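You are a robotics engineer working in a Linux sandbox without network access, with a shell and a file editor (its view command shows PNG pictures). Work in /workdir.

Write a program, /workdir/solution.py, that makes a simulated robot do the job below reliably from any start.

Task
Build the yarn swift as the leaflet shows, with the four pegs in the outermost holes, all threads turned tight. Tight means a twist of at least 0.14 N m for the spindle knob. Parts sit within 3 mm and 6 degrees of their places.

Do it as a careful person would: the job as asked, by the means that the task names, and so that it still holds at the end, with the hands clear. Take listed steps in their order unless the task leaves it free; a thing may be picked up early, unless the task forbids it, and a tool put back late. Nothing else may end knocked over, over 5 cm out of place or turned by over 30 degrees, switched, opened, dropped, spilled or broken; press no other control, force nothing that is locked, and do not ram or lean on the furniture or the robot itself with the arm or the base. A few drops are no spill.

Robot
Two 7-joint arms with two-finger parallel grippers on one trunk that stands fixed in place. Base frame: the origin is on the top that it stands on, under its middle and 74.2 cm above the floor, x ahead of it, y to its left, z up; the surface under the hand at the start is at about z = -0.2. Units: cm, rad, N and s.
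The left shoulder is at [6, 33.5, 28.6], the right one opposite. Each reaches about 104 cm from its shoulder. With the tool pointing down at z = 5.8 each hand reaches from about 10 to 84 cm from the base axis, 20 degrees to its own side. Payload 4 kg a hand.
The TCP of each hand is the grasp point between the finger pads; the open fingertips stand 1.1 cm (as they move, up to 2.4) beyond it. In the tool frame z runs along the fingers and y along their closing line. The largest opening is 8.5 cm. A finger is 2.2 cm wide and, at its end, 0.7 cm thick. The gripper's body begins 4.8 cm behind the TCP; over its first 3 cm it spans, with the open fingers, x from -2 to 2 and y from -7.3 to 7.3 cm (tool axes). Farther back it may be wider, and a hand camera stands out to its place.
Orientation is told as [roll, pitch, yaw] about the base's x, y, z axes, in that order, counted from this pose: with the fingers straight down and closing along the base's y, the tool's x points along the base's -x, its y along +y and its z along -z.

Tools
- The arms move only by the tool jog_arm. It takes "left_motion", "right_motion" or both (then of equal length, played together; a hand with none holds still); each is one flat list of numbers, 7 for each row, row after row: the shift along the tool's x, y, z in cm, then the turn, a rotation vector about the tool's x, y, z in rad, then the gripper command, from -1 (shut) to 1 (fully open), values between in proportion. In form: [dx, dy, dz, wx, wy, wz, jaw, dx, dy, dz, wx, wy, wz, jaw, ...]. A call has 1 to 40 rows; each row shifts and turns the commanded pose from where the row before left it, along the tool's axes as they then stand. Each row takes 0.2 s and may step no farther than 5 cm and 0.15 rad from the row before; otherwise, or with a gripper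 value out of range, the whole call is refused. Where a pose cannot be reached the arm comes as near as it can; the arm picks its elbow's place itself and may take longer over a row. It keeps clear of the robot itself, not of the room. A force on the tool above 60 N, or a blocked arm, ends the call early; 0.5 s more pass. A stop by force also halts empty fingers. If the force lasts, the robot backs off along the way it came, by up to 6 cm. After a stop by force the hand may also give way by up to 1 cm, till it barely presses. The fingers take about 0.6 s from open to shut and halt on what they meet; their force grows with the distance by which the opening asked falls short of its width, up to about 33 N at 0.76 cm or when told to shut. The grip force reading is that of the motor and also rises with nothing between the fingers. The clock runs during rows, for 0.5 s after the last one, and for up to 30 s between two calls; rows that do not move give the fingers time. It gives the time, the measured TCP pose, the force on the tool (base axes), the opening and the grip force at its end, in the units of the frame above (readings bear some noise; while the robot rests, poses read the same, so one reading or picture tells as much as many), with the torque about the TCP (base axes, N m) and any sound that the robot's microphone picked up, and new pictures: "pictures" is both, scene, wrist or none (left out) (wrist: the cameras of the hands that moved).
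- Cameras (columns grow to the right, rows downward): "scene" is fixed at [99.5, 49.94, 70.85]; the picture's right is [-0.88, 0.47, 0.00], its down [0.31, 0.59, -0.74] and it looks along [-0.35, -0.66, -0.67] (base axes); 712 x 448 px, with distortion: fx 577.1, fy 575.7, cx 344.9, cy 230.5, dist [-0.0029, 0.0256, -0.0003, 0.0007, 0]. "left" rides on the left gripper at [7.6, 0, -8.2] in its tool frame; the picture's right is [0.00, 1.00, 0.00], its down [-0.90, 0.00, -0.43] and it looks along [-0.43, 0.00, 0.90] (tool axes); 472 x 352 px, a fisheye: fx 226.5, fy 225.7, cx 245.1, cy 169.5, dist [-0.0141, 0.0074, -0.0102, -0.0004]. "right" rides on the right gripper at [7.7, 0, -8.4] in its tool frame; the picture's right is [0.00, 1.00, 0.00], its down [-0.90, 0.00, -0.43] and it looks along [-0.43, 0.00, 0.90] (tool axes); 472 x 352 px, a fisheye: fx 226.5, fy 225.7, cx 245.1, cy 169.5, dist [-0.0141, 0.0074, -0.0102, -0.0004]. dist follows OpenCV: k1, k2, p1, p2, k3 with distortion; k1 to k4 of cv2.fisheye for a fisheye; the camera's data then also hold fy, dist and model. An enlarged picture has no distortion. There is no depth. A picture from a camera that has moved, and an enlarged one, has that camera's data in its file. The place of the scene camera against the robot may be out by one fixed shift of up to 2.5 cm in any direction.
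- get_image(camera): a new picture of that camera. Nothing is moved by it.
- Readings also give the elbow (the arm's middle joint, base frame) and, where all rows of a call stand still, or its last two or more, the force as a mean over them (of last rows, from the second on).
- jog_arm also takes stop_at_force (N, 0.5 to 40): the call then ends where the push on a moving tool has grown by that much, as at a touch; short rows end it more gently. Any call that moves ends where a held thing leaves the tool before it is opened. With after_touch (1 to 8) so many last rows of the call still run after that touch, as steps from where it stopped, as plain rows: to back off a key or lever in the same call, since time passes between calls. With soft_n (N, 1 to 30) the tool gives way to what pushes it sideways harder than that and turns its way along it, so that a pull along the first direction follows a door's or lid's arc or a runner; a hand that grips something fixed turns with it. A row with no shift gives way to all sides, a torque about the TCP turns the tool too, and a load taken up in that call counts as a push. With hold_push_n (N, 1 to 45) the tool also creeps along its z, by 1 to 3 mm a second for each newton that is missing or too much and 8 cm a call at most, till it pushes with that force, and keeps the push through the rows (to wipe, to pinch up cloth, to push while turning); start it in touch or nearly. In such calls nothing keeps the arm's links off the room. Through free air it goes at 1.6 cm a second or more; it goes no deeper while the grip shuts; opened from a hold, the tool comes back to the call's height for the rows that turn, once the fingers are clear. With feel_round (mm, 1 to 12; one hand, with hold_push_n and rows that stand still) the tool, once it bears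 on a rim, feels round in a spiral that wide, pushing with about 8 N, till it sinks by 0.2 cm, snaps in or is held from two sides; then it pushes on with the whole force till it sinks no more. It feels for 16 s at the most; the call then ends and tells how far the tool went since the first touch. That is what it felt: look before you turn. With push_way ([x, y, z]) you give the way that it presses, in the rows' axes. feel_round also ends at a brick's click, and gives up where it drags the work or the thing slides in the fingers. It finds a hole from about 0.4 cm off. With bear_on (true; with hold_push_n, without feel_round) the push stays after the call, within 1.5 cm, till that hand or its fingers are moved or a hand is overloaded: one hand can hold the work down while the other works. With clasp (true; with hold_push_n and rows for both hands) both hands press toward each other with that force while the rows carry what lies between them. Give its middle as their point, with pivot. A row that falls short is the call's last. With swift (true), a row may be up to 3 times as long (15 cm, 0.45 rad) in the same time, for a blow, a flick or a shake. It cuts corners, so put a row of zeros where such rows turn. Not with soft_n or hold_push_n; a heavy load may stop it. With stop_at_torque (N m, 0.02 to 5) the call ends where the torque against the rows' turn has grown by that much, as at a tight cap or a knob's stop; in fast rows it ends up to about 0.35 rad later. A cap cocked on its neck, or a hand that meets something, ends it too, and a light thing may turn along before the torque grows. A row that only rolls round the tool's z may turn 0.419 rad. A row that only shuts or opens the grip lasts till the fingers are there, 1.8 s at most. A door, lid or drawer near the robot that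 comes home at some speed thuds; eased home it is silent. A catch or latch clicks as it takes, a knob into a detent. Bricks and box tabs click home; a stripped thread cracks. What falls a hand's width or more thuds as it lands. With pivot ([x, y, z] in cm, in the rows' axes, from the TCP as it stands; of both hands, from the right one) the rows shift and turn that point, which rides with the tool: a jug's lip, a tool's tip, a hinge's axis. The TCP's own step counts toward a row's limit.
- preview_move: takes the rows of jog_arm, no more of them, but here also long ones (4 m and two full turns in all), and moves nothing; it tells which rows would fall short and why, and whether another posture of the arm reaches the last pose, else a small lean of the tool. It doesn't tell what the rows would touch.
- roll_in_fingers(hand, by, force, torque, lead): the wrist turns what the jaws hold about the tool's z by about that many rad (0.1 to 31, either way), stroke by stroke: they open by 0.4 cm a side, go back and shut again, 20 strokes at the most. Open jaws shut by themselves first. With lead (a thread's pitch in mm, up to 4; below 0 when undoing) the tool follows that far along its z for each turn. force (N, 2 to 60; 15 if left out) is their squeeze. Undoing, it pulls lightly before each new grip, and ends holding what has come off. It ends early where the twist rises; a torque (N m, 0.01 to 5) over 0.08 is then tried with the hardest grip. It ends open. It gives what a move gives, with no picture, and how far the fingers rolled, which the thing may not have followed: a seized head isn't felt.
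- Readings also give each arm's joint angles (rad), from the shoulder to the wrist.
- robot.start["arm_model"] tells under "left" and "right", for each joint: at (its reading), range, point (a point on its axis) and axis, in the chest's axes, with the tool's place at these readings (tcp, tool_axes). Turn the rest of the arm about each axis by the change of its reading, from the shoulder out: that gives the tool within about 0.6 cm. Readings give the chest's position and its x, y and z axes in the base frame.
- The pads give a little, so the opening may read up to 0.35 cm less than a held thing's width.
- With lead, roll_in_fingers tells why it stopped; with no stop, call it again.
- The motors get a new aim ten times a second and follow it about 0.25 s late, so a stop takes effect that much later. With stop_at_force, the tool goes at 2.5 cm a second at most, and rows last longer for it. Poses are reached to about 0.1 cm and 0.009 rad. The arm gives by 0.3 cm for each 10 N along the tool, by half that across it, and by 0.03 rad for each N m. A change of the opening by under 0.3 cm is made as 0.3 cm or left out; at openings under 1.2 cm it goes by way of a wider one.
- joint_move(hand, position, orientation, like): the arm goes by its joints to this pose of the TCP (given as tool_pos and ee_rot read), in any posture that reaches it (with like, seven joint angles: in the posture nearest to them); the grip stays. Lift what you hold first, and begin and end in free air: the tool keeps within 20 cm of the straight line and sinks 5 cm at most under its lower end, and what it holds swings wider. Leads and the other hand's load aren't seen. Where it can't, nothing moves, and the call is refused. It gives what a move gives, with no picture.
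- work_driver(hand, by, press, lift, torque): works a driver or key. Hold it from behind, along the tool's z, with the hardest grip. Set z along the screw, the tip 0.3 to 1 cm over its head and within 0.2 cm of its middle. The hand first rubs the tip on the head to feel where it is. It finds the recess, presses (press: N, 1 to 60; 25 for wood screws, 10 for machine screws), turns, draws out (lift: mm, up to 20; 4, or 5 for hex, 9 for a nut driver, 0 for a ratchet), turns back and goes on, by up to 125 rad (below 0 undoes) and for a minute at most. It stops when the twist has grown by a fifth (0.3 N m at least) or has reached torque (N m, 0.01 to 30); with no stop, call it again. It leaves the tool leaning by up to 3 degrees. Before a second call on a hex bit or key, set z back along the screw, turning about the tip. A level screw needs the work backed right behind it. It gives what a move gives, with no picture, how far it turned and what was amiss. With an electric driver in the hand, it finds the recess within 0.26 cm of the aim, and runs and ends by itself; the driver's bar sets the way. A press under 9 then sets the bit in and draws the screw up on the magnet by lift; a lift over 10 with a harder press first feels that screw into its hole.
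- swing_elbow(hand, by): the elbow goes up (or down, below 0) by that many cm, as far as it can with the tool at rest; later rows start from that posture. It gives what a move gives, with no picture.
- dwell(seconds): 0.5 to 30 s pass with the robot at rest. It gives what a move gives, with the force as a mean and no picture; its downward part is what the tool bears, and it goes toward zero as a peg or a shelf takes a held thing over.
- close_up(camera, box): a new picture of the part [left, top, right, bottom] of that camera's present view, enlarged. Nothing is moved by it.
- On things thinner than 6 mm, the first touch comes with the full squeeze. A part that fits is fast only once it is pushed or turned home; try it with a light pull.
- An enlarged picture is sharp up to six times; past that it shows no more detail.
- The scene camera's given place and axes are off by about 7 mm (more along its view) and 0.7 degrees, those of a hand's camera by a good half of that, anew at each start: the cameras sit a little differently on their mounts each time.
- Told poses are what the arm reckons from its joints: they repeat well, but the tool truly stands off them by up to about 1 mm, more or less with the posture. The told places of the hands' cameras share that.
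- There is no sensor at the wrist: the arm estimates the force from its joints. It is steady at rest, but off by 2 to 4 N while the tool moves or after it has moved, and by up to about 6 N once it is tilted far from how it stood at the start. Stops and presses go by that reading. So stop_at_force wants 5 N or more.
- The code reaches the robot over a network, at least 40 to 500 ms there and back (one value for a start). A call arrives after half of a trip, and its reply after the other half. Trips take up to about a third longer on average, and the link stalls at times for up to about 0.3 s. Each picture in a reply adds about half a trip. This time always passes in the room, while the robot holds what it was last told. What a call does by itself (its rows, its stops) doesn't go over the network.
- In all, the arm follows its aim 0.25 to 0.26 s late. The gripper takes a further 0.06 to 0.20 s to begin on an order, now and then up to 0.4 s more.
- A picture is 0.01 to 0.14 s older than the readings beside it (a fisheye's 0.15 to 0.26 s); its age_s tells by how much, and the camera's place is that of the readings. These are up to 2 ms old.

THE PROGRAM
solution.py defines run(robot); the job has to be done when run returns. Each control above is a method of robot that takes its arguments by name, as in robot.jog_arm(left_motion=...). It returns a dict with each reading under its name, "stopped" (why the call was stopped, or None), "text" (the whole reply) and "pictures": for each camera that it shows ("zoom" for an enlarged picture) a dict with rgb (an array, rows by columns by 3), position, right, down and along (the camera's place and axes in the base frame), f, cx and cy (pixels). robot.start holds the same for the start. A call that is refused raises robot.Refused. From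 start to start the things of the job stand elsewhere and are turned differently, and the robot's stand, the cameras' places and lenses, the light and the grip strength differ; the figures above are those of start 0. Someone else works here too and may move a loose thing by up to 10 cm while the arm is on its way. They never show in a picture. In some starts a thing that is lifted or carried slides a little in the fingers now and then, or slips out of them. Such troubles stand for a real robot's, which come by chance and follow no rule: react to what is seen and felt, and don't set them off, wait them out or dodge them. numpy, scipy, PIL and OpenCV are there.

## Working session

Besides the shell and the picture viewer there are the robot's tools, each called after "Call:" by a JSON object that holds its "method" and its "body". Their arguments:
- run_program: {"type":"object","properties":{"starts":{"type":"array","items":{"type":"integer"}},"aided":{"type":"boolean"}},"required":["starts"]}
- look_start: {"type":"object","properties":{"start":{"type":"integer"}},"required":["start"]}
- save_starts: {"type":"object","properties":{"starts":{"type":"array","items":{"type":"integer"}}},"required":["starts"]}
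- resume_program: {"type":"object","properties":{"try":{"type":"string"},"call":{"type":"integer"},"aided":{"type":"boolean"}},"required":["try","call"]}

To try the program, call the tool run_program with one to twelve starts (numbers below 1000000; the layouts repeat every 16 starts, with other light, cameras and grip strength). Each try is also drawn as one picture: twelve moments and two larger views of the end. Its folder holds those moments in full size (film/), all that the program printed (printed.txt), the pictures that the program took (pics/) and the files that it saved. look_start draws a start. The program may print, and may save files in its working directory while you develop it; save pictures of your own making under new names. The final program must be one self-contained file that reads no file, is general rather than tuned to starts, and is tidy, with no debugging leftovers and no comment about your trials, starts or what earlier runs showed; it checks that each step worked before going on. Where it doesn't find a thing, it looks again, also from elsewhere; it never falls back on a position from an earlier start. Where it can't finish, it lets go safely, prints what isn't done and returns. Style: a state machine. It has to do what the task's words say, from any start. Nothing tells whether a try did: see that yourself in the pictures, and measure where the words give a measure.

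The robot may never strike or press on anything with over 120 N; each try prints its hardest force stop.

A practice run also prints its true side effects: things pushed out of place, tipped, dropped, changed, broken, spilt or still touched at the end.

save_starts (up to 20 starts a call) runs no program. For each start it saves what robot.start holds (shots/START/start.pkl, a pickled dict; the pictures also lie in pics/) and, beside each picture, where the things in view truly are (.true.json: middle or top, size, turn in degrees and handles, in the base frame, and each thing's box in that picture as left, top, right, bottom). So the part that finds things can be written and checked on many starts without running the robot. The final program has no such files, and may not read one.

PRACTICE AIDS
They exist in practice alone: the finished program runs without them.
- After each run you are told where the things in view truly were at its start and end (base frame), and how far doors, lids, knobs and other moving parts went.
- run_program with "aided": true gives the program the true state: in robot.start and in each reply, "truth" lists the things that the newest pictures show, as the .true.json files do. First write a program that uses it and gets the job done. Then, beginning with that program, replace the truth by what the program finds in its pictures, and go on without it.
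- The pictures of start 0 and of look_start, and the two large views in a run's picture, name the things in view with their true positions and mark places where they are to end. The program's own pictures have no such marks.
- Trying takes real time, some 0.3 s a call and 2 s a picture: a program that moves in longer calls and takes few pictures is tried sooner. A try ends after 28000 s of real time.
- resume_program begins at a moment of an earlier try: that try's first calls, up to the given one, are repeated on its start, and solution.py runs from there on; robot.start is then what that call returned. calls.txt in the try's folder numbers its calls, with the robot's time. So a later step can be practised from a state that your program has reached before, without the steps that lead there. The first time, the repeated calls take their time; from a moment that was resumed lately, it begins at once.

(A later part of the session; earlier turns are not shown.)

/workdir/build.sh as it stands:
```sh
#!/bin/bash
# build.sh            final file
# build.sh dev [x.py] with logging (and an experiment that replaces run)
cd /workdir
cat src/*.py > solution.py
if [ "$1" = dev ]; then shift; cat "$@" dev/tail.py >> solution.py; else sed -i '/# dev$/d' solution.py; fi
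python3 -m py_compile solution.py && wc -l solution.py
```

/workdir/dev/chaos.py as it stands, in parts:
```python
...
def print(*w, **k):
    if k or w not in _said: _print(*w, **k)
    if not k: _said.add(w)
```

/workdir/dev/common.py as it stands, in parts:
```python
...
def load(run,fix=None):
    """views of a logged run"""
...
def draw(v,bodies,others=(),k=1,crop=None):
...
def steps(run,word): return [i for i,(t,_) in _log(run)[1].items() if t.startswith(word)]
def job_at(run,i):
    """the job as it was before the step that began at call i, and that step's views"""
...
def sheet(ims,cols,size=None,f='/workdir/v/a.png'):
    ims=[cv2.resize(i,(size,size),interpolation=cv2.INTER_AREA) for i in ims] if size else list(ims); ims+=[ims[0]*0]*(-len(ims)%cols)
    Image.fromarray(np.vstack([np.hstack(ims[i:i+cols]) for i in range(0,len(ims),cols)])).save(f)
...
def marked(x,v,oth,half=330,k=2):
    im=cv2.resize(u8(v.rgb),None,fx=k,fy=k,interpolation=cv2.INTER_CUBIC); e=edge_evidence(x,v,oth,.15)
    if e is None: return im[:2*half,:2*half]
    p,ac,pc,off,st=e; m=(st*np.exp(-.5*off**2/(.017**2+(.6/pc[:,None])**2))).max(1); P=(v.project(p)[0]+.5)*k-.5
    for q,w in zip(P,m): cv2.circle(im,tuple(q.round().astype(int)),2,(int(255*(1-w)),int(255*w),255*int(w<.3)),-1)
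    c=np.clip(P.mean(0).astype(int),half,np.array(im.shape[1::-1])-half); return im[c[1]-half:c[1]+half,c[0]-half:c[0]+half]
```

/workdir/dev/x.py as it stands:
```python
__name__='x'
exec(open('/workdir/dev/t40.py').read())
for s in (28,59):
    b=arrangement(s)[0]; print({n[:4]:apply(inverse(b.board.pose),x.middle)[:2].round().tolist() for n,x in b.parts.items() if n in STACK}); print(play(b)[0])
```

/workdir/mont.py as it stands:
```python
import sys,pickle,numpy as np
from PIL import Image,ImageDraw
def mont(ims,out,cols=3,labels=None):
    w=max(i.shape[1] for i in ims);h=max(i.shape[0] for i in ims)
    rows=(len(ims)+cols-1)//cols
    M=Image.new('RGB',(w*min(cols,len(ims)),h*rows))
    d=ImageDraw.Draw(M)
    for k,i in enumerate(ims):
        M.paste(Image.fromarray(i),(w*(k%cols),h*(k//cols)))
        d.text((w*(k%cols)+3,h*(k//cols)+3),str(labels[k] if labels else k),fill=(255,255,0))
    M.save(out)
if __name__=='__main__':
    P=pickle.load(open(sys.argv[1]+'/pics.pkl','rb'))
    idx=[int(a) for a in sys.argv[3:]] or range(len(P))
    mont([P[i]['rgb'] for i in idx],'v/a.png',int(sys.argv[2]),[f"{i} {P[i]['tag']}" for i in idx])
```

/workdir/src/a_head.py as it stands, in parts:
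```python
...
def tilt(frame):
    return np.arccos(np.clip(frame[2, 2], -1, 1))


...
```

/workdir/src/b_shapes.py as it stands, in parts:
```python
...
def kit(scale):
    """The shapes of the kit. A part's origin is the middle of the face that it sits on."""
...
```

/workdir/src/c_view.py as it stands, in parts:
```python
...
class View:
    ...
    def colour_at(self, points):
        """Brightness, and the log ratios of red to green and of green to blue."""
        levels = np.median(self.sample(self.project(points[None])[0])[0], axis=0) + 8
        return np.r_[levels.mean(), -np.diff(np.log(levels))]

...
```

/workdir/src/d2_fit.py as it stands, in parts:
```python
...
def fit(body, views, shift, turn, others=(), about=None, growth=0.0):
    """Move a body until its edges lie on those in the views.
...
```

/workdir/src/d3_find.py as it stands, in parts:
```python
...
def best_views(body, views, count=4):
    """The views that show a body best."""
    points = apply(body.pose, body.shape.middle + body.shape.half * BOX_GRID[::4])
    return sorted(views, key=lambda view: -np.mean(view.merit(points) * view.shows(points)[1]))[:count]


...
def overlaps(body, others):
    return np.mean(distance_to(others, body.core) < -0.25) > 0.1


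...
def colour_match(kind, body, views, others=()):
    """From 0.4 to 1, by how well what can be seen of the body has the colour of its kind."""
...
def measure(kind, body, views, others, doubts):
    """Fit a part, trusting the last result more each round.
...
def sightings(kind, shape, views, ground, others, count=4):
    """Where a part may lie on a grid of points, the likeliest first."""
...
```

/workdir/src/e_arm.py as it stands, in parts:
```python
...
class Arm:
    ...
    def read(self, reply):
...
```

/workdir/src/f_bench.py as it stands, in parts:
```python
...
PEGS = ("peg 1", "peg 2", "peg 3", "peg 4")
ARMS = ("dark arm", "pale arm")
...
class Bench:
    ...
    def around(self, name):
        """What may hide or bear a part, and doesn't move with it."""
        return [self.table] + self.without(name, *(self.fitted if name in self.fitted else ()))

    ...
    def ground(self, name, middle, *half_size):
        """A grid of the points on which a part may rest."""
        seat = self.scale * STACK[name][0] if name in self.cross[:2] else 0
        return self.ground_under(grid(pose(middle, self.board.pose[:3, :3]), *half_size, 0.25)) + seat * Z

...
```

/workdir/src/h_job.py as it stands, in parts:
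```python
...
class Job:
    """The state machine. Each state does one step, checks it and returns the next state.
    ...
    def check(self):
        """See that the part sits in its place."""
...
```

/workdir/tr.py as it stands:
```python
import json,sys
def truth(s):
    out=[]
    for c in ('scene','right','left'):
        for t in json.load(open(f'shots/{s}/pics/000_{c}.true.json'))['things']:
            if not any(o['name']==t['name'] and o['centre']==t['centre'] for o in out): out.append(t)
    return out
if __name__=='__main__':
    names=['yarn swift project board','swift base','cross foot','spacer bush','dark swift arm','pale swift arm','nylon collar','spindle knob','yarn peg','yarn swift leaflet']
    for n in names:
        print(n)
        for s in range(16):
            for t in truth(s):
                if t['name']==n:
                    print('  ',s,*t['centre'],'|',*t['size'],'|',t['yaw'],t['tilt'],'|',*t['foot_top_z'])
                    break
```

Call:
{"method": "run_program", "body": {"starts": [320,321,322,323,327,328,329,332,333,336,337,338]}}

```text
start 320: the program ran to its end; ended at 1019 s after 515 calls; force stops 0; side effects: none; picture: runs/050_start320/film.png
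truly, at the start (base frame, cm): cross foot middle [76.2, -40.5, 1.6], turned 97.0 degrees; spacer bush middle [70.6, -10.2, 2.1], turned -25.0 degrees; dark swift arm middle [51.5, -20.8, 1.7], turned 90.0 degrees; pale swift arm middle [44.9, -25.7, 1.7], turned 94.0 degrees; nylon collar middle [68.0, -24.9, 1.2], turned -100.0 degrees; yarn peg middle [65.9, 24.7, 6.6], turned 93.0 degrees; yarn peg middle [59.1, 24.3, 6.6], turned 93.0 degrees; yarn peg middle [52.3, 23.9, 6.6], turned 93.0 degrees; yarn peg middle [45.4, 23.5, 6.6], turned 93.0 degrees; spindle knob middle [60.9, -38.3, 1.8], turned -6.0 degrees; swift base middle [56.9, 2.4, 5.2], turned 93.0 degrees; yarn swift leaflet middle [24.7, -30.4, 12.9], turned 85.0 degrees; yarn swift project board middle [57.8, -12.2, 1.2], turned 93.0 degrees; duster middle [36.9, 42.6, 1.3], its own corners [[42.8, 40.9, 1.0], [41.7, 49.0, -0.2], [29.3, 35.6, -0.2], [34.9, 28.7, 0.0]], 32% lying open
truly, at the end (base frame, cm): cross foot middle [57.6, 3.1, 1.7], turned 171.0 degrees; spacer bush middle [57.6, 3.1, 4.1], turned 95.0 degrees; dark swift arm middle [57.6, 3.1, 6.4], turned -54.0 degrees; pale swift arm middle [57.5, 3.1, 6.4], turned 36.0 degrees; nylon collar middle [57.6, 3.1, 7.9], turned -84.0 degrees; yarn peg middle [47.3, 17.4, 11.3], turned 16.0 degrees; yarn peg middle [71.8, 13.4, 11.3], turned 125.0 degrees; yarn peg middle [43.3, -7.1, 11.3], turned 5.0 degrees; yarn peg middle [67.9, -11.1, 11.3], turned 111.0 degrees; spindle knob middle [57.6, 3.1, 9.6], turned -28.0 degrees; duster middle [36.9, 42.6, 1.3], its own corners [[42.8, 40.9, 1.0], [41.7, 49.0, -0.2], [29.3, 35.6, -0.2], [34.9, 28.7, 0.0]], 32% lying open; purple band t-shirt middle [42.8, -72.7, 4.1], its own corners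 (two of the hem, then the upper outer ends) [[55.9, -72.0, 0.2], [42.2, -75.2, -0.1], [52.4, -59.9, -0.1], [51.1, -78.6, -0.1]], the middle of its top edge [29.8, -70.6, 0.3], 13% lying open; yarn swift leaflet middle [24.7, -30.4, 12.9], turned 85.0 degrees
The swift is built.

start 321: the program ran to its end; ended at 1080 s after 517 calls; force stops 0; side effects: none; picture: runs/050_start321/film.png
truly, at the start (base frame, cm): cross foot middle [69.9, -28.3, 1.2], turned 78.0 degrees; spacer bush middle [56.2, -13.5, 1.5], turned -63.0 degrees; dark swift arm middle [50.8, -20.2, 1.2], turned 86.0 degrees; pale swift arm middle [43.7, -19.7, 1.2], turned 86.0 degrees; nylon collar middle [56.9, -6.3, 0.7], turned -49.0 degrees; yarn peg middle [68.7, 32.6, 5.9], turned 86.0 degrees; yarn peg middle [62.1, 33.0, 5.9], turned 86.0 degrees; yarn peg middle [55.5, 33.5, 5.9], turned 86.0 degrees; yarn peg middle [49.0, 34.0, 5.9], turned 86.0 degrees; spindle knob middle [72.1, -11.0, 1.0], turned 67.0 degrees; yarn swift leaflet middle [23.3, -4.4, 12.8], turned 90.0 degrees; yarn swift project board middle [56.4, -1.7, 0.7], turned 86.0 degrees; swift base middle [57.4, 12.4, 4.5], turned 86.0 degrees; duster middle [42.7, 55.3, 0.8], its own corners [[48.3, 52.9, 0.5], [48.3, 61.1, -0.7], [34.2, 49.4, -0.7], [38.9, 41.8, -0.5]], 32% lying open
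truly, at the end (base frame, cm): cross foot middle [57.7, 12.3, 1.2], turned -3.0 degrees; dark swift arm middle [57.7, 12.2, 5.7], turned 132.0 degrees; pale swift arm middle [57.7, 12.3, 5.7], turned 42.0 degrees; nylon collar middle [57.7, 12.3, 7.1], turned -32.0 degrees; yarn peg middle [70.2, 23.7, 10.4], turned 88.0 degrees; yarn peg middle [46.3, 24.8, 10.4], turned -9.0 degrees; yarn peg middle [69.1, -0.4, 10.4], turned 13.0 degrees; yarn peg middle [45.2, 0.8, 10.4], turned 87.0 degrees; spindle knob middle [57.7, 12.3, 8.8], turned 90.0 degrees; duster middle [42.7, 55.3, 0.8], its own corners [[48.3, 52.9, 0.5], [48.3, 61.1, -0.7], [34.2, 49.4, -0.7], [38.9, 41.8, -0.5]], 32% lying open; purple band t-shirt middle [33.7, -59.8, 3.6], its own corners (two of the hem, then the upper outer ends) [[46.7, -60.7, -0.3], [32.7, -62.2, -0.6], [44.8, -48.3, -0.6], [41.1, -66.7, -0.6]], the middle of its top edge [21.1, -56.0, -0.2], 13% lying open
The swift is built.

start 322: the program ran to its end; ended at 1100 s after 584 calls; force stops 0; side effects: none; picture: runs/050_start322/film.png
truly, at the start (base frame, cm): cross foot middle [67.6, -18.8, 1.1], turned 92.0 degrees; spacer bush middle [53.0, -23.0, 1.4], turned 92.0 degrees; dark swift arm middle [53.4, 5.9, 1.1], turned 85.0 degrees; pale swift arm middle [46.0, -12.6, 1.1], turned 85.0 degrees; nylon collar middle [64.6, 7.2, 0.6], turned 50.0 degrees; yarn peg middle [71.4, 39.5, 5.8], turned 85.0 degrees; yarn peg middle [64.8, 40.0, 5.8], turned 85.0 degrees; yarn peg middle [58.3, 40.5, 5.8], turned 85.0 degrees; yarn peg middle [51.7, 41.1, 5.8], turned 85.0 degrees; spindle knob middle [59.2, -13.2, 1.2], turned -66.0 degrees; yarn swift leaflet middle [22.7, -3.9, 12.0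], turned 77.0 degrees; swift base middle [59.9, 19.4, 4.4], turned 85.0 degrees; yarn swift project board middle [58.8, 5.3, 0.6], turned 85.0 degrees; duster middle [45.6, 62.4, 0.7], its own corners [[51.2, 59.9, 0.4], [51.3, 68.1, -0.8], [37.1, 56.5, -0.8], [41.7, 48.9, -0.6]], 32% lying open
truly, at the end (base frame, cm): cross foot middle [60.2, 19.3, 1.1], turned -3.0 degrees; dark swift arm middle [60.2, 19.3, 5.6], turned -49.0 degrees; pale swift arm middle [60.2, 19.3, 5.6], turned -139.0 degrees; nylon collar middle [60.2, 19.4, 7.0], turned 51.0 degrees; yarn peg middle [73.0, 30.5, 10.3], turned 71.0 degrees; yarn peg middle [49.1, 32.1, 10.3], turned 101.0 degrees; yarn peg middle [71.4, 6.6, 10.3], turned 26.0 degrees; yarn peg middle [47.4, 8.2, 10.3], turned 116.0 degrees; spindle knob middle [60.2, 19.4, 8.7], turned 155.0 degrees; purple band t-shirt middle [35.5, -52.6, 3.5], its own corners (two of the hem, then the upper outer ends) [[48.6, -53.7, -0.4], [34.6, -55.0, -0.7], [46.8, -41.2, -0.7], [42.9, -59.6, -0.7]], the middle of its top edge [23.0, -48.7, -0.3], 13% lying open; duster middle [45.6, 62.4, 0.7], its own corners [[51.2, 59.9, 0.4], [51.3, 68.1, -0.8], [37.1, 56.5, -0.8], [41.7, 48.9, -0.6]], 32% lying open
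The swift is built.

start 323: the program ran to its end; ended at 1005 s after 486 calls; force stops 0; side effects: none; picture: runs/050_start323/film.png
truly, at the start (base frame, cm): cross foot middle [68.8, -16.7, 0.9], turned 87.0 degrees; spacer bush middle [60.3, -7.8, 1.3], turned 76.0 degrees; dark swift arm middle [54.5, -10.9, 0.9], turned 87.0 degrees; pale swift arm middle [47.5, -10.6, 0.9], turned 87.0 degrees; nylon collar middle [60.2, -1.5, 0.5], turned 123.0 degrees; yarn peg middle [71.2, 42.1, 5.6], turned 87.0 degrees; yarn peg middle [64.6, 42.4, 5.6], turned 87.0 degrees; yarn peg middle [58.0, 42.7, 5.6], turned 87.0 degrees; yarn peg middle [51.5, 43.1, 5.6], turned 87.0 degrees; spindle knob middle [61.1, -23.2, 1.0], turned -4.0 degrees; yarn swift leaflet middle [25.7, -4.8, 13.1], turned 80.0 degrees; yarn swift project board middle [59.7, 7.7, 0.5], turned 87.0 degrees; swift base middle [60.3, 21.8, 4.3], turned 87.0 degrees; duster middle [44.7, 64.4, 0.6], its own corners [[50.4, 62.1, 0.3], [50.2, 70.3, -0.9], [36.3, 58.2, -0.9], [41.3, 50.8, -0.7]], 32% lying open
truly, at the end (base frame, cm): cross foot middle [60.5, 21.9, 0.9], turned -5.0 degrees; dark swift arm middle [60.4, 21.9, 5.4], turned 130.0 degrees; pale swift arm middle [60.4, 21.9, 5.4], turned -140.0 degrees; nylon collar middle [60.4, 21.9, 6.8], turned 130.0 degrees; yarn peg middle [49.7, 34.9, 10.1], turned 115.0 degrees; yarn peg middle [73.4, 32.7, 10.1], turned 55.0 degrees; yarn peg middle [47.4, 11.1, 10.1], turned 55.0 degrees; yarn peg middle [71.3, 8.9, 10.1], turned 9.0 degrees; spindle knob middle [60.5, 21.9, 8.5], turned 79.0 degrees; purple band t-shirt middle [38.3, -50.9, 3.4], its own corners (two of the hem, then the upper outer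 ends) [[51.4, -51.6, -0.5], [37.4, -53.3, -0.8], [49.2, -39.1, -0.8], [45.9, -57.7, -0.8]], the middle of its top edge [25.7, -47.4, -0.4], 13% lying open; duster middle [44.7, 64.4, 0.6], its own corners [[50.4, 62.1, 0.3], [50.2, 70.3, -0.9], [36.3, 58.2, -0.9], [41.3, 50.8, -0.7]], 32% lying open
The swift is built.

start 327: the program ran to its end; ended at 1066 s after 526 calls; force stops 0; side effects: none; picture: runs/050_start327/film.png
truly, at the start (base frame, cm): cross foot middle [75.1, -31.2, 1.4], turned -94.0 degrees; spacer bush middle [63.3, -13.3, 2.0], turned 15.0 degrees; dark swift arm middle [54.2, -26.5, 1.6], turned 95.0 degrees; pale swift arm middle [48.4, -32.0, 1.6], turned 91.0 degrees; nylon collar middle [65.9, -29.4, 1.1], turned 144.0 degrees; yarn peg middle [63.7, 27.9, 6.2], turned 95.0 degrees; yarn peg middle [57.2, 27.3, 6.2], turned 95.0 degrees; yarn peg middle [50.7, 26.8, 6.2], turned 95.0 degrees; yarn peg middle [44.2, 26.2, 6.2], turned 95.0 degrees; spindle knob middle [62.3, -8.2, 1.7], turned 2.0 degrees; yarn swift leaflet middle [26.5, -22.2, 13.4], turned 93.0 degrees; yarn swift project board middle [56.8, -7.5, 1.1], turned 95.0 degrees; swift base middle [55.7, 6.4, 4.9], turned 95.0 degrees
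truly, at the end (base frame, cm): cross foot middle [55.7, 6.5, 1.6], turned -176.0 degrees; spacer bush middle [55.8, 6.5, 3.8], turned 30.0 degrees; dark swift arm middle [55.7, 6.5, 6.1], turned -41.0 degrees; pale swift arm middle [55.7, 6.5, 6.0], turned 49.0 degrees; nylon collar middle [55.7, 6.5, 7.4], turned 169.0 degrees; yarn peg middle [43.0, 17.5, 10.7], turned 94.0 degrees; yarn peg middle [66.8, 19.1, 10.7], turned 124.0 degrees; yarn peg middle [44.7, -6.1, 10.7], turned 34.0 degrees; yarn peg middle [68.3, -4.5, 10.7], turned 19.0 degrees; spindle knob middle [55.7, 6.5, 9.1], turned -94.0 degrees; duster middle [34.6, 46.7, 1.2], its own corners [[40.5, 45.2, 0.9], [39.2, 53.2, -0.2], [27.1, 39.5, -0.2], [32.9, 32.8, 0.0]], 32% lying open; purple band t-shirt middle [43.4, -68.4, 4.1], its own corners (two of the hem, then the upper outer ends) [[56.4, -67.4, 0.2], [42.8, -70.9, -0.1], [52.6, -55.3, -0.2], [51.8, -74.1, -0.2]], the middle of its top edge [30.4, -66.6, 0.2], 13% lying open; yarn swift leaflet middle [26.5, -22.2, 13.4], turned 93.0 degrees
The swift is built.

start 328: the program ran to its end; ended at 1170 s after 548 calls; force stops 0; side effects: none; picture: runs/050_start328/film.png
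truly, at the start (base frame, cm): cross foot middle [76.6, -3.9, 0.6], turned -89.0 degrees; spacer bush middle [64.7, -0.4, 1.4], turned -126.0 degrees; dark swift arm middle [54.3, -22.2, 1.0], turned 91.0 degrees; pale swift arm middle [47.0, -10.8, 1.0], turned -94.0 degrees; nylon collar middle [62.7, -31.5, 0.5], turned 172.0 degrees; yarn peg middle [69.9, 36.3, 5.7], turned 90.0 degrees; yarn peg middle [63.3, 36.3, 5.7], turned 90.0 degrees; yarn peg middle [56.8, 36.3, 5.7], turned 90.0 degrees; yarn peg middle [50.3, 36.4, 5.7], turned 90.0 degrees; spindle knob middle [68.1, -11.0, 1.1], turned 73.0 degrees; yarn swift leaflet middle [27.4, -16.8, 12.7], turned 99.0 degrees; swift base middle [60.1, 15.7, 4.4], turned 90.0 degrees; yarn swift project board middle [60.1, 1.7, 0.5], turned 90.0 degrees; duster middle [42.5, 57.6, 0.6], its own corners [[48.2, 55.6, 0.4], [47.6, 63.8, -0.8], [34.4, 51.1, -0.8], [39.6, 43.9, -0.6]], 32% lying open
truly, at the end (base frame, cm): cross foot middle [60.2, 15.6, 1.0], turned -180.0 degrees; spacer bush middle [60.2, 15.6, 3.2], turned -171.0 degrees; dark swift arm middle [60.1, 15.6, 5.5], turned 135.0 degrees; pale swift arm middle [60.1, 15.6, 5.5], turned 45.0 degrees; nylon collar middle [60.1, 15.6, 6.9], turned -142.0 degrees; yarn peg middle [71.9, 27.5, 10.1], turned 91.0 degrees; yarn peg middle [48.2, 27.4, 10.1], turned 15.0 degrees; yarn peg middle [72.1, 3.8, 10.1], turned 16.0 degrees; yarn peg middle [48.4, 3.7, 10.1], turned 75.0 degrees; spindle knob middle [60.1, 15.6, 8.5], turned 118.0 degrees; purple band t-shirt middle [41.5, -57.8, 3.5], its own corners (two of the hem, then the upper outer ends) [[54.6, -57.9, -0.4], [40.7, -60.3, -0.7], [51.8, -45.6, -0.8], [49.4, -64.2, -0.8]], the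 middle of its top edge [28.7, -54.9, -0.4], 13% lying open; duster middle [42.5, 57.6, 0.6], its own corners [[48.2, 55.6, 0.4], [47.6, 63.8, -0.8], [34.4, 51.1, -0.8], [39.6, 43.9, -0.6]], 32% lying open
The swift is built.

start 329: the program ran to its end; ended at 969 s after 499 calls; force stops 0; side effects: none; picture: runs/050_start329/film.png
truly, at the start (base frame, cm): cross foot middle [80.2, -20.7, 1.8], turned -56.0 degrees; spacer bush middle [65.9, -17.2, 2.2], turned 13.0 degrees; dark swift arm middle [60.0, -23.3, 1.8], turned 135.0 degrees; pale swift arm middle [54.9, -28.5, 1.8], turned 135.0 degrees; nylon collar middle [55.9, 1.1, 1.3], turned -45.0 degrees; yarn peg middle [30.7, 26.6, 6.7], turned 135.0 degrees; yarn peg middle [25.9, 21.7, 6.7], turned 135.0 degrees; yarn peg middle [21.1, 16.8, 6.7], turned 135.0 degrees; yarn peg middle [16.2, 12.0, 6.7], turned 135.0 degrees; spindle knob middle [52.0, -7.6, 1.9], turned 18.0 degrees; swift base middle [38.9, 4.0, 5.3], turned 135.0 degrees; yarn swift leaflet middle [36.3, -39.8, 12.5], turned 130.0 degrees; yarn swift project board middle [49.3, -6.4, 1.3], turned 135.0 degrees
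truly, at the end (base frame, cm): cross foot middle [38.9, 3.8, 1.8], turned -133.0 degrees; spacer bush middle [38.9, 3.9, 4.1], turned 70.0 degrees; dark swift arm middle [38.9, 3.8, 6.5], turned -179.0 degrees; pale swift arm middle [38.9, 3.9, 6.5], turned -89.0 degrees; nylon collar middle [38.9, 3.8, 7.9], turned -11.0 degrees; yarn peg middle [38.6, 21.5, 11.3], turned 91.0 degrees; yarn peg middle [21.3, 3.5, 11.4], turned 76.0 degrees; yarn peg middle [56.5, 4.1, 11.4], turned 77.0 degrees; yarn peg middle [39.2, -13.7, 11.3], turned 91.0 degrees; spindle knob middle [38.9, 3.8, 9.7], turned -108.0 degrees; yarn swift leaflet middle [36.3, -39.8, 12.5], turned 130.0 degrees
collar: it is no longer where it was
The swift is built.

start 332: the program ran to its end; ended at 973 s after 515 calls; force stops 0; side effects: none; picture: runs/050_start332/film.png
truly, at the start (base frame, cm): cross foot middle [72.8, -4.4, 1.0], turned 91.0 degrees; spacer bush middle [70.8, 11.7, 1.8], turned 38.0 degrees; dark swift arm middle [65.3, 2.8, 1.4], turned 93.0 degrees; pale swift arm middle [45.0, -1.9, 1.4], turned 85.0 degrees; nylon collar middle [59.9, -8.4, 0.9], turned 32.0 degrees; yarn peg middle [65.4, 45.3, 6.1], turned 91.0 degrees; yarn peg middle [58.8, 45.2, 6.1], turned 91.0 degrees; yarn peg middle [52.2, 45.1, 6.1], turned 91.0 degrees; yarn peg middle [45.7, 45.0, 6.1], turned 91.0 degrees; spindle knob middle [53.0, -18.4, 1.5], turned -148.0 degrees; swift base middle [55.8, 24.3, 4.8], turned 91.0 degrees; purple band t-shirt middle [38.2, -49.5, 3.9], its own corners (two of the hem, then the upper outer ends) [[51.2, -49.4, 0.0], [37.4, -52.0, -0.3], [48.3, -37.1, -0.4], [46.2, -55.8, -0.4]], the middle of its top edge [25.3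, -46.8, 0.0], 13% lying open; yarn swift project board middle [56.0, 10.2, 0.9], turned 91.0 degrees; folded purple t-shirt middle [54.4, -79.9, 2.5], turned 92.0 degrees; folded purple t-shirt middle [53.8, -79.1, 0.4], turned 89.0 degrees; duster middle [37.6, 66.0, 1.0], its own corners [[43.4, 64.0, 0.8], [42.8, 72.1, -0.4], [29.7, 59.3, -0.4], [35.0, 52.2, -0.2]], 32% lying open
truly, at the end (base frame, cm): cross foot middle [55.9, 24.2, 1.4], turned 1.0 degrees; spacer bush middle [55.9, 24.2, 3.7], turned 127.0 degrees; dark swift arm middle [55.9, 24.2, 5.9], turned -43.0 degrees; pale swift arm middle [55.9, 24.2, 5.9], turned -133.0 degrees; nylon collar middle [55.9, 24.2, 7.3], turned 63.0 degrees; yarn peg middle [67.4, 36.5, 10.6], turned 92.0 degrees; yarn peg middle [43.6, 35.8, 10.6], turned 91.0 degrees; yarn peg middle [68.1, 12.6, 10.6], turned 119.0 degrees; yarn peg middle [44.3, 11.9, 10.6], turned 66.0 degrees; spindle knob middle [55.9, 24.2, 9.0], turned -113.0 degrees; purple band t-shirt middle [38.2, -49.5, 3.9], its own corners (two of the hem, then the upper outer ends) [[51.2, -49.4, 0.0], [37.4, -52.0, -0.3], [48.3, -37.1, -0.4], [46.2, -55.8, -0.4]], the middle of its top edge [25.3, -46.8, 0.0], 13% lying open; duster middle [37.6, 66.0, 1.0], its own corners [[43.4, 64.0, 0.8], [42.8, 72.1, -0.4], [29.7, 59.3, -0.4], [35.0, 52.2, -0.2]], 32% lying open; swift base middle [55.9, 24.2, 4.8], turned 91.0 degrees
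cross foot: stopped in row 4 (left hand): the held thing left the tool; the commanded pose is now the measured one
The swift is built.

start 333: the program ran to its end; ended at 1236 s after 535 calls; force stops 0; side effects: none; picture: runs/050_start333/film.png
truly, at the start (base frame, cm): cross foot middle [66.9, -27.3, 1.4], turned 81.0 degrees; spacer bush middle [75.4, -10.2, 1.0], turned -83.0 degrees; dark swift arm middle [52.6, -16.5, 1.4], turned 88.0 degrees; pale swift arm middle [45.6, -16.2, 1.4], turned 88.0 degrees; nylon collar middle [62.1, 0.4, 0.9], turned 119.0 degrees; yarn peg middle [68.5, 36.2, 6.1], turned 88.0 degrees; yarn peg middle [62.0, 36.4, 6.1], turned 88.0 degrees; yarn peg middle [55.5, 36.7, 6.1], turned 88.0 degrees; yarn peg middle [49.0, 36.9, 6.1], turned 88.0 degrees; spindle knob middle [59.9, -15.4, 1.5], turned -94.0 degrees; yarn swift leaflet middle [22.1, -4.1, 13.1], turned 101.0 degrees; swift base middle [58.0, 15.9, 4.7], turned 88.0 degrees; yarn swift project board middle [57.5, 2.0, 0.9], turned 88.0 degrees; duster middle [41.9, 58.5, 1.0], its own corners [[47.6, 56.3, 0.8], [47.3, 64.4, -0.4], [33.6, 52.3, -0.4], [38.6, 44.9, -0.2]], 32% lying open
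truly, at the end (base frame, cm): cross foot middle [58.1, 15.7, 1.4], turned -2.0 degrees; spacer bush middle [58.1, 15.7, 3.6], turned -112.0 degrees; dark swift arm middle [58.1, 15.7, 5.9], turned 134.0 degrees; pale swift arm middle [58.1, 15.7, 5.9], turned 44.0 degrees; nylon collar middle [58.1, 15.7, 7.2], turned 135.0 degrees; yarn peg middle [70.2, 27.2, 10.5], turned 88.0 degrees; yarn peg middle [46.5, 27.7, 10.5], turned 89.0 degrees; yarn peg middle [69.8, 3.5, 10.5], turned 13.0 degrees; yarn peg middle [46.0, 4.1, 10.5], turned 74.0 degrees; spindle knob middle [58.1, 15.7, 8.9], turned -39.0 degrees; purple band t-shirt middle [36.8, -56.8, 3.9], its own corners (two of the hem, then the upper outer ends) [[49.8, -57.4, 0.0], [35.9, -59.3, -0.3], [47.5, -45.0, -0.4], [44.5, -63.5, -0.4]], the middle of its top edge [24.1, -53.5, 0.0], 13% lying open; duster middle [41.9, 58.5, 1.0], its own corners [[47.6, 56.3, 0.8], [47.3, 64.4, -0.4], [33.6, 52.3, -0.4], [38.6, 44.9, -0.2]], 32% lying open
cross foot: it is no longer where it was
The swift is built.

start 336: the program ran to its end; ended at 564 s after 220 calls; force stops 0; side effects: none; picture: runs/050_start336/film.png
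truly, at the start (base frame, cm): cross foot middle [76.2, -40.5, 1.6], turned 97.0 degrees; spacer bush middle [70.6, -10.2, 2.1], turned -25.0 degrees; dark swift arm middle [51.5, -20.7, 1.7], turned 90.0 degrees; pale swift arm middle [44.9, -25.6, 1.7], turned 94.0 degrees; nylon collar middle [68.0, -24.9, 1.2], turned -100.0 degrees; yarn peg middle [65.9, 24.7, 6.6], turned 93.0 degrees; yarn peg middle [59.1, 24.3, 6.6], turned 93.0 degrees; yarn peg middle [52.2, 23.9, 6.6], turned 93.0 degrees; yarn peg middle [45.4, 23.5, 6.6], turned 93.0 degrees; spindle knob middle [60.9, -38.3, 1.8], turned -6.0 degrees; yarn swift leaflet middle [24.7, -30.4, 12.9], turned 85.0 degrees; yarn swift project board middle [57.8, -12.2, 1.2], turned 93.0 degrees; swift base middle [56.9, 2.5, 5.2], turned 93.0 degrees; duster middle [36.9, 42.6, 1.3], its own corners [[42.8, 40.9, 1.0], [41.7, 49.1, -0.2], [29.2, 35.6, -0.2], [34.9, 28.7, 0.0]], 32% lying open
truly, at the end (base frame, cm): cross foot middle [76.2, -40.5, 1.6], turned 97.0 degrees; spacer bush middle [70.6, -10.2, 2.1], turned -25.0 degrees; dark swift arm middle [67.6, -15.6, 1.7], turned 3.0 degrees; pale swift arm middle [44.9, -25.6, 1.7], turned 94.0 degrees; nylon collar middle [68.0, -24.9, 1.2], turned -100.0 degrees; yarn peg middle [65.9, 24.7, 6.6], turned 93.0 degrees; yarn peg middle [59.1, 24.3, 6.6], turned 93.0 degrees; yarn peg middle [52.2, 23.9, 6.6], turned 93.0 degrees; yarn peg middle [45.4, 23.5, 6.6], turned 93.0 degrees; spindle knob middle [60.9, -38.3, 1.8], turned -6.0 degrees; yarn swift project board middle [57.8, -12.2, 1.2], turned 93.0 degrees; swift base middle [56.9, 2.5, 5.2], turned 93.0 degrees; duster middle [36.9, 42.6, 1.3], its own corners [[42.8, 40.9, 1.0],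 [41.7, 49.1, -0.2], [29.2, 35.6, -0.2], [34.9, 28.7, 0.0]], 32% lying open
cross foot: it can't be gripped where it is
cross foot: it can't be gripped where it is
cross foot: it can't be gripped where it is
cross foot: it can't be gripped where it is
cross foot: it can't be gripped where it is
cross foot: it can't be gripped where it is
cross foot: it can't be gripped where it is
cross foot: it can't be gripped where it is
cross foot: it can't be gripped where it is
cross foot: it can't be gripped where it is
cross foot: it can't be gripped where it is
cross foot: it can't be gripped where it is
cross foot: it can't be gripped where it is
cross foot: it can't be gripped where it is
Not done: cross foot, bush, dark arm, pale arm, collar, knob, peg 1, peg 2, peg 3, peg 4

start 337: the program ran to its end; ended at 1033 s after 500 calls; force stops 0; side effects: none; picture: runs/050_start337/film.png
truly, at the start (base frame, cm): cross foot middle [69.9, -28.3, 1.2], turned 78.0 degrees; spacer bush middle [56.2, -13.5, 1.5], turned -63.0 degrees; dark swift arm middle [50.8, -20.2, 1.2], turned 86.0 degrees; pale swift arm middle [43.7, -19.7, 1.2], turned 86.0 degrees; nylon collar middle [56.9, -6.3, 0.7], turned -49.0 degrees; yarn peg middle [68.7, 32.6, 5.9], turned 86.0 degrees; yarn peg middle [62.1, 33.0, 5.9], turned 86.0 degrees; yarn peg middle [55.5, 33.5, 5.9], turned 86.0 degrees; yarn peg middle [49.0, 34.0, 5.9], turned 86.0 degrees; spindle knob middle [72.1, -11.0, 1.0], turned 67.0 degrees; yarn swift leaflet middle [23.3, -4.4, 12.8], turned 90.0 degrees; yarn swift project board middle [56.4, -1.7, 0.7], turned 86.0 degrees; swift base middle [57.4, 12.4, 4.5], turned 86.0 degrees
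truly, at the end (base frame, cm): cross foot middle [57.6, 12.3, 1.2], turned -5.0 degrees; dark swift arm middle [57.6, 12.3, 5.7], turned 131.0 degrees; pale swift arm middle [57.6, 12.3, 5.7], turned 41.0 degrees; nylon collar middle [57.6, 12.3, 7.1], turned -34.0 degrees; yarn peg middle [46.6, 25.2, 10.4], turned 96.0 degrees; yarn peg middle [70.5, 23.4, 10.4], turned 56.0 degrees; yarn peg middle [44.7, 1.3, 10.4], turned -19.0 degrees; yarn peg middle [68.7, -0.5, 10.4], turned 100.0 degrees; spindle knob middle [57.6, 12.3, 8.8], turned 77.0 degrees; duster middle [42.7, 55.3, 0.8], its own corners [[48.3, 52.9, 0.5], [48.3, 61.1, -0.7], [34.2, 49.4, -0.7], [38.9, 41.8, -0.5]], 32% lying open; purple band t-shirt middle [33.7, -59.8, 3.6], its own corners (two of the hem, then the upper outer ends) [[46.7, -60.7, -0.3], [32.7, -62.2, -0.6], [44.8, -48.3, -0.6], [41.1, -66.7, -0.6]], the middle of its top edge [21.1, -56.0, -0.2], 13% lying open
The swift is built.

start 338: the program ran to its end; ended at 1123 s after 590 calls; force stops 0; side effects: none; picture: runs/050_start338/film.png
truly, at the start (base frame, cm): cross foot middle [67.6, -18.8, 1.1], turned 92.0 degrees; spacer bush middle [53.0, -23.0, 1.4], turned 92.0 degrees; dark swift arm middle [53.4, 5.9, 1.1], turned 85.0 degrees; pale swift arm middle [46.0, -12.6, 1.1], turned 85.0 degrees; nylon collar middle [64.6, 7.2, 0.6], turned 50.0 degrees; yarn peg middle [71.4, 39.5, 5.8], turned 85.0 degrees; yarn peg middle [64.8, 40.0, 5.8], turned 85.0 degrees; yarn peg middle [58.3, 40.5, 5.8], turned 85.0 degrees; yarn peg middle [51.7, 41.1, 5.8], turned 85.0 degrees; spindle knob middle [59.2, -13.2, 1.2], turned -66.0 degrees; yarn swift leaflet middle [22.7, -3.9, 12.0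], turned 77.0 degrees; duster middle [45.6, 62.4, 0.7], its own corners [[51.2, 59.9, 0.4], [51.3, 68.1, -0.8], [37.1, 56.5, -0.8], [41.7, 48.9, -0.6]], 32% lying open; swift base middle [59.9, 19.4, 4.4], turned 85.0 degrees; yarn swift project board middle [58.8, 5.3, 0.6], turned 85.0 degrees
truly, at the end (base frame, cm): cross foot middle [59.9, 19.3, 1.1], turned -3.0 degrees; dark swift arm middle [59.9, 19.3, 5.6], turned 132.0 degrees; pale swift arm middle [59.9, 19.3, 5.6], turned -138.0 degrees; nylon collar middle [59.9, 19.3, 7.0], turned 54.0 degrees; yarn peg middle [72.6, 30.6, 10.3], turned 72.0 degrees; yarn peg middle [48.5, 32.0, 10.3], turned 101.0 degrees; yarn peg middle [71.2, 6.7, 10.3], turned 26.0 degrees; yarn peg middle [47.1, 8.1, 10.3], turned 57.0 degrees; spindle knob middle [59.9, 19.3, 8.7], turned 166.0 degrees; purple band t-shirt middle [35.5, -52.6, 3.5], its own corners (two of the hem, then the upper outer ends) [[48.6, -53.7, -0.4], [34.6, -55.0, -0.7], [46.8, -41.2, -0.7], [42.9, -59.6, -0.7]], the middle of its top edge [23.0, -48.7, -0.3], 13% lying open; duster middle [45.6, 62.4, 0.7], its own corners [[51.2, 59.9, 0.4], [51.3, 68.1, -0.8], [37.1, 56.5, -0.8], [41.7, 48.9, -0.6]], 32% lying open
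The swift is built.
```

View /workdir/runs/050_start336/film.png

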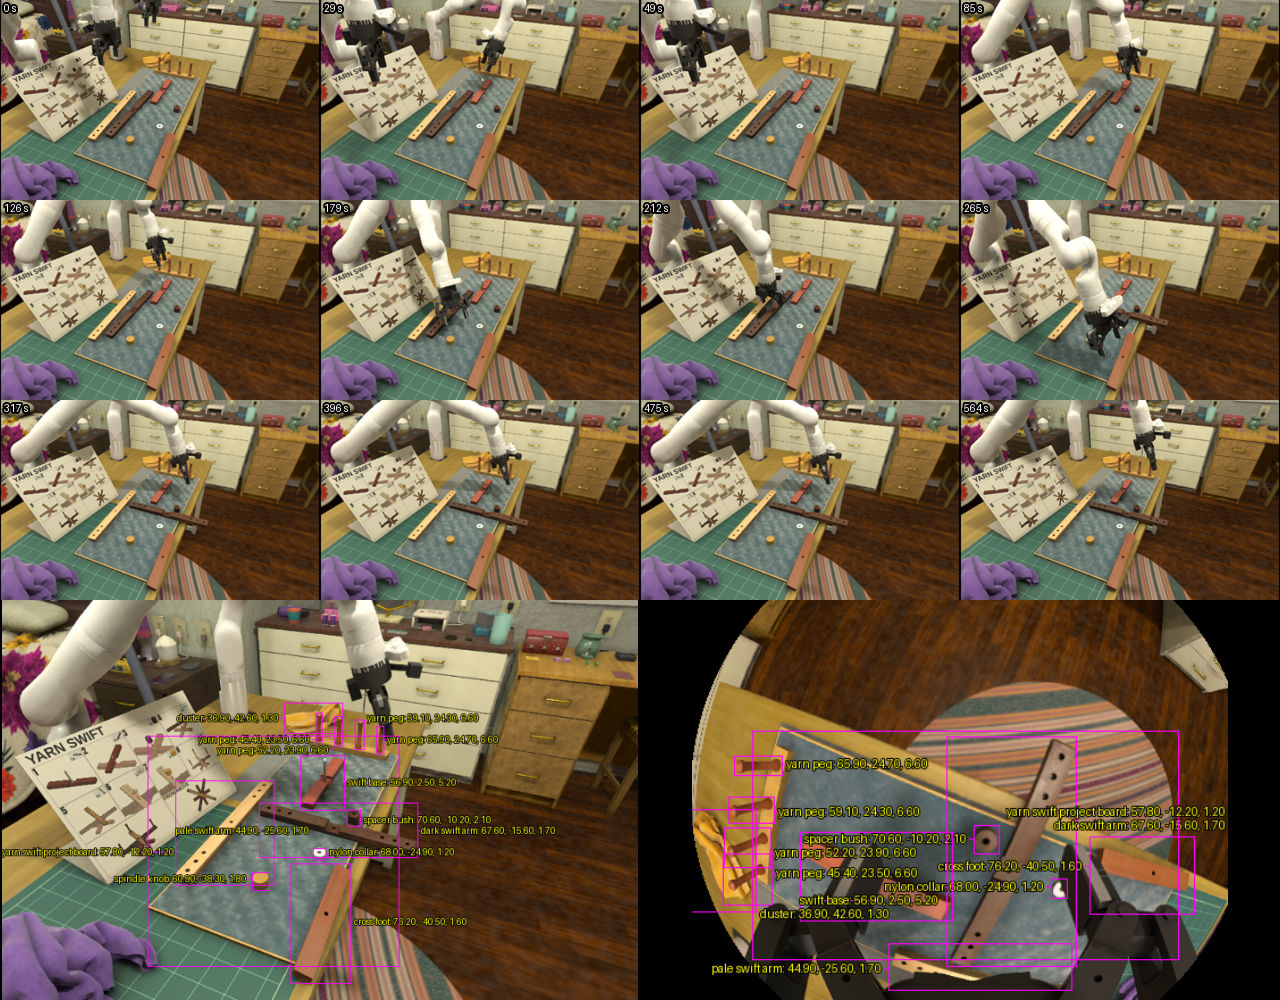

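```bash
cd /workdir && cat > dev/x5.py <<'EOF'

MOST_TRIES = 6
def run(robot):
    j = Job(robot); check = j.check
    def stop():
        check(); print('fitted', j.name)
    j.check = stop; j.run()
EOF
./build.sh dev dev/x5.py
```

```text
2095 solution.py
```

Call:
{"method": "run_program", "body": {"starts": [336], "aided": true}}

```text
start 336: the program ran to its end; ended at 481 s after 180 calls; force stops 0; side effects: none; picture: runs/051_start336/film.png
truly, at the start (base frame, cm): cross foot middle [76.2, -40.5, 1.6], turned 97.0 degrees; spacer bush middle [70.6, -10.2, 2.1], turned -25.0 degrees; dark swift arm middle [51.5, -20.7, 1.7], turned 90.0 degrees; pale swift arm middle [44.9, -25.6, 1.7], turned 94.0 degrees; nylon collar middle [68.0, -24.9, 1.2], turned -100.0 degrees; yarn peg middle [65.9, 24.7, 6.6], turned 93.0 degrees; yarn peg middle [59.1, 24.3, 6.6], turned 93.0 degrees; yarn peg middle [52.2, 23.9, 6.6], turned 93.0 degrees; yarn peg middle [45.4, 23.5, 6.6], turned 93.0 degrees; spindle knob middle [60.9, -38.3, 1.8], turned -6.0 degrees; yarn swift leaflet middle [24.7, -30.4, 12.9], turned 85.0 degrees; yarn swift project board middle [57.8, -12.2, 1.2], turned 93.0 degrees; swift base middle [56.9, 2.5, 5.2], turned 93.0 degrees; duster middle [36.9, 42.6, 1.3], its own corners [[42.8, 40.9, 1.0], [41.7, 49.1, -0.2], [29.2, 35.6, -0.2], [34.9, 28.7, 0.0]], 32% lying open
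truly, at the end (base frame, cm): cross foot middle [76.2, -40.5, 1.6], turned 97.0 degrees; spacer bush middle [70.6, -10.2, 2.1], turned -25.0 degrees; dark swift arm middle [68.5, -16.6, 1.7], turned 3.0 degrees; pale swift arm middle [44.9, -25.6, 1.7], turned 94.0 degrees; nylon collar middle [68.0, -24.9, 1.2], turned -100.0 degrees; yarn peg middle [65.9, 24.7, 6.6], turned 93.0 degrees; yarn peg middle [59.1, 24.3, 6.6], turned 93.0 degrees; yarn peg middle [52.2, 23.9, 6.6], turned 93.0 degrees; yarn peg middle [45.4, 23.5, 6.6], turned 93.0 degrees; spindle knob middle [60.9, -38.3, 1.8], turned -6.0 degrees; swift base middle [56.9, 2.5, 5.2], turned 93.0 degrees; duster middle [36.9, 42.6, 1.3], its own corners [[42.8, 40.9, 1.0], [41.7, 49.1, -0.2], [29.2, 35.6, -0.2], [34.9, 28.7, 0.0]], 32% lying open; yarn swift project board middle [57.8, -12.2, 1.2], turned 93.0 degrees
cross foot: it can't be gripped where it is
cross foot: it can't be gripped where it is
cross foot: it can't be gripped where it is
cross foot: it can't be gripped where it is
cross foot: it can't be gripped where it is
cross foot: it can't be gripped where it is
Not done: cross foot, bush, dark arm, pale arm, collar, knob, peg 1, peg 2, peg 3, peg 4
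real 509 cpu 153 calls 180 from 9820
```

```bash
cd /workdir && grep "^inspect\|^plan\|SETBACK" runs/051_start336/notes.txt | sed 's/  */ /g' | cut -c1-110 | head -20; cat > dev/t61.py <<'EOF'
exec(open('/workdir/dev/common.py').read())
note=lambda*a:0
run='051_start336'; n='cross foot'; i=steps(run,'choose')[0]
j,_=job_at(run,i); b=j.bench; T=dict(b.parts); A={a.side:a for a in j.crew.arms}; print({h:a.cast for h,a in A.items()})
W=[v for v in load(run,{a.side:a.fix for a in j.crew.arms}) if v.fisheye is not None][:17]
for v in W: v.cast=A[v.side].cast
b.parts={k:T[k] for k in PEGS+ARMS+('base',)}
for x in sightings(n,b.kit[n],W,b.ground(n,b.board.place,52,28),b.around(n))[:8]:
    V=best_views(x,W); print(x.middle,round(tilt(x.pose),2),round(x.support,2),round(colour_match(n,x,V),2),V[0].side,V[0].colour_at(x.core))
print('base',[v.colour_at(T['base'].core) for v in best_views(T['base'],W,2)])
a=steps(run,'choose')[-1]; j,V=job_at(run,a); k=measure(n,j.bench.parts[n],V[-2:],j.bench.around(n),(.3,.15)); print(k.support,_D,[v.colour_at(k.core) for v in V[-2:]],[v.colour_at(T['base'].core) for v in V[:2]])
sheet([draw(v,[k]) for v in V[-2:]],2,500)
EOF
python3 dev/t61.py
```

```text
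inspect pale arm [ 44.992 -25.676 1.764] 0.52 -> [ 44.844 -25.691 1.791] 0.09 0.56
inspect dark arm [ 51.484 -20.742 1.676] 0.41 -> [ 51.454 -20.799 1.728] 0.09 0.47
inspect base [56.905 2.429 5.083] 0.51 -> [56.953 2.422 5. ] 0.0 0.54
inspect cross foot [ 76.275 -40.52 1.581] 0.51 -> [ 76.218 -40.533 1.643] 0.33 0.41
inspect collar [ 68.063 -24.929 1.414] 0.46 -> [ 68.005 -24.932 1.209] 0.01 0.54
inspect bush [ 70.681 -10.228 2.1 ] 0.43 -> [ 70.647 -10.249 2.12 ] 0.0 0.68
inspect knob [ 60.936 -38.337 1.883] 0.57 -> [ 60.906 -38.361 1.76 ] 0.01 0.57
inspect dark arm [ 51.454 -20.799 1.689] 0.0 -> [ 51.465 -20.798 1.748] 0.09 0.48
plan dark arm 0 right False 2.2 [ 51.463 -21.072 3.5 ] [ 68.298 -16.621 3.5 ]
inspect cross foot [ 76.218 -40.533 1.643] 0.41 -> [ 76.271 -40.542 1.618] 0.3 0.28
inspect cross foot [76.33 -5.582 1.306] 0.35 -> [75.962 -1.68 1.612] 1.56 0.26
inspect cross foot [75.962 -1.68 1.612] 0.26 -> [75.885 -1.708 1.282] 1.55 0.29
inspect cross foot [ 76.484 -40.456 1.143] 0.34 -> [ 76.265 -40.544 1.645] 0.3 0.28
inspect cross foot [75.29 -0.903 0.753] 0.33 -> [ 79.863 -13.012 1.044] 1.75 0.24
inspect cross foot [ 79.863 -13.012 1.044] 0.24 -> [76.95 -1.671 1.147] 1.51 0.26
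inspect cross foot [58.583 21.329 4.068] 0.23 -> [55.464 23.028 4.492] 1.68 0.33
inspect cross foot [55.464 23.028 4.492] 0.33 -> [56.096 23.206 4.161] 1.6 0.49
SETBACK it can't be gripped where it is
inspect cross foot [56.096 23.206 4.161] 0.49 -> [56.245 23.236 4.353] 1.59 0.48
SETBACK it can't be gripped where it is
{'left': array([0.   , 0.013, 0.055]), 'right': array([0.   , 0.09 , 0.077])}
[ 76.275 -40.52    1.581] 0.32 0.51 1.0 right [120.826   0.51    0.528]
[ 76.275 -40.52    1.581] 0.32 0.51 1.0 right [120.826   0.51    0.528]
[54.471 22.773  4.47 ] 1.82 0.23 1.0 left [157.42    0.204   0.49 ]
[54.486 22.774  4.521] 1.33 0.21 1.0 left [156.021   0.203   0.493]
[56.314 22.775  4.983] 1.76 0.2 1.0 left [124.411   0.257   0.458]
[ 77.585 -51.434   1.452] 0.32 0.15 1.0 right [125.034   0.484   0.511]
[56.465 22.594  4.839] 1.72 0.14 1.0 left [117.716   0.215   0.484]
[ 77.71  -50.72    0.686] 0.18 0.12 1.0 right [125.159   0.484   0.486]
base [array([164.01 ,   0.381,   0.187], dtype=float32), array([126.138,   0.408,   0.182], dtype=float32)]
0.49446294472853486 [0.444 0.58  0.47 ] [array([139.398,   0.236,   0.501], dtype=float32), array([124.831,   0.271,   0.552], dtype=float32)] [array([154.356,   0.386,   0.185], dtype=float32), array([133.393,   0.56 ,   0.222], dtype=float32)]
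```

View /workdir/v/a.png

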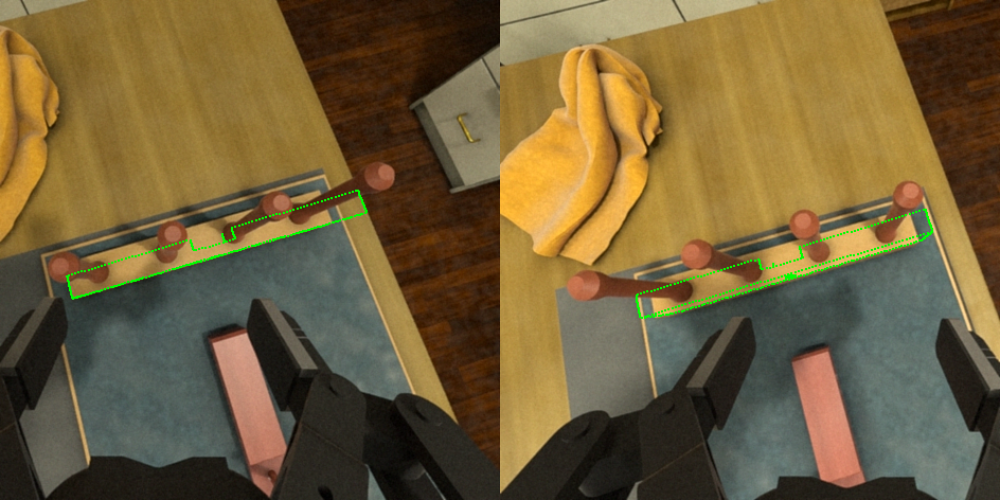

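```bash
cd /workdir && cat > dev/t62.py <<'EOF'
exec(open('/workdir/dev/common.py').read())
note=lambda*a:0; n='cross foot'; ims=[]
for run,a,sl in(('051_start336',None,slice(2,4)),('036_start76',84,slice(-2,None)),('036_start87',60,slice(-2,None))):
    a=a or steps(run,'choose')[1]; j,V=job_at(run,a); V=V[sl]; oth=j.bench.around(n)
    k=measure(n,j.bench.parts[n],V,oth,(.5,.3,.15)); print(run,round(k.support,2),_D,round(colour_match(n,k,V,oth),2),overlaps(k,oth),round(tilt(k.pose),2),[(round(float(fit(k,[v],.1,0,oth).support),2),_D.round(2)) for v in V])
    ims+=[marked(k,v,oth,half=400) for v in V]
sheet([ims[i] for i in(0,2,4,1,3,5)],3,480)
EOF
python3 dev/t62.py
```

```text
051_start336 0.28 [0.289 0.305 0.261] 1.0 False 0.3 [(0.27, array([0.3 , 0.3 , 0.23])), (0.3, array([0.28, 0.33, 0.29]))]
036_start76 0.31 [0.266 0.364 0.308] 1.0 False 0.31 [(0.27, array([0.24, 0.35, 0.24])), (0.33, array([0.29, 0.39, 0.33]))]
036_start87 0.36 [0.305 0.514 0.289] 1.0 False 0.08 [(0.41, array([0.34, 0.59, 0.34])), (0.33, array([0.28, 0.49, 0.28]))]
```

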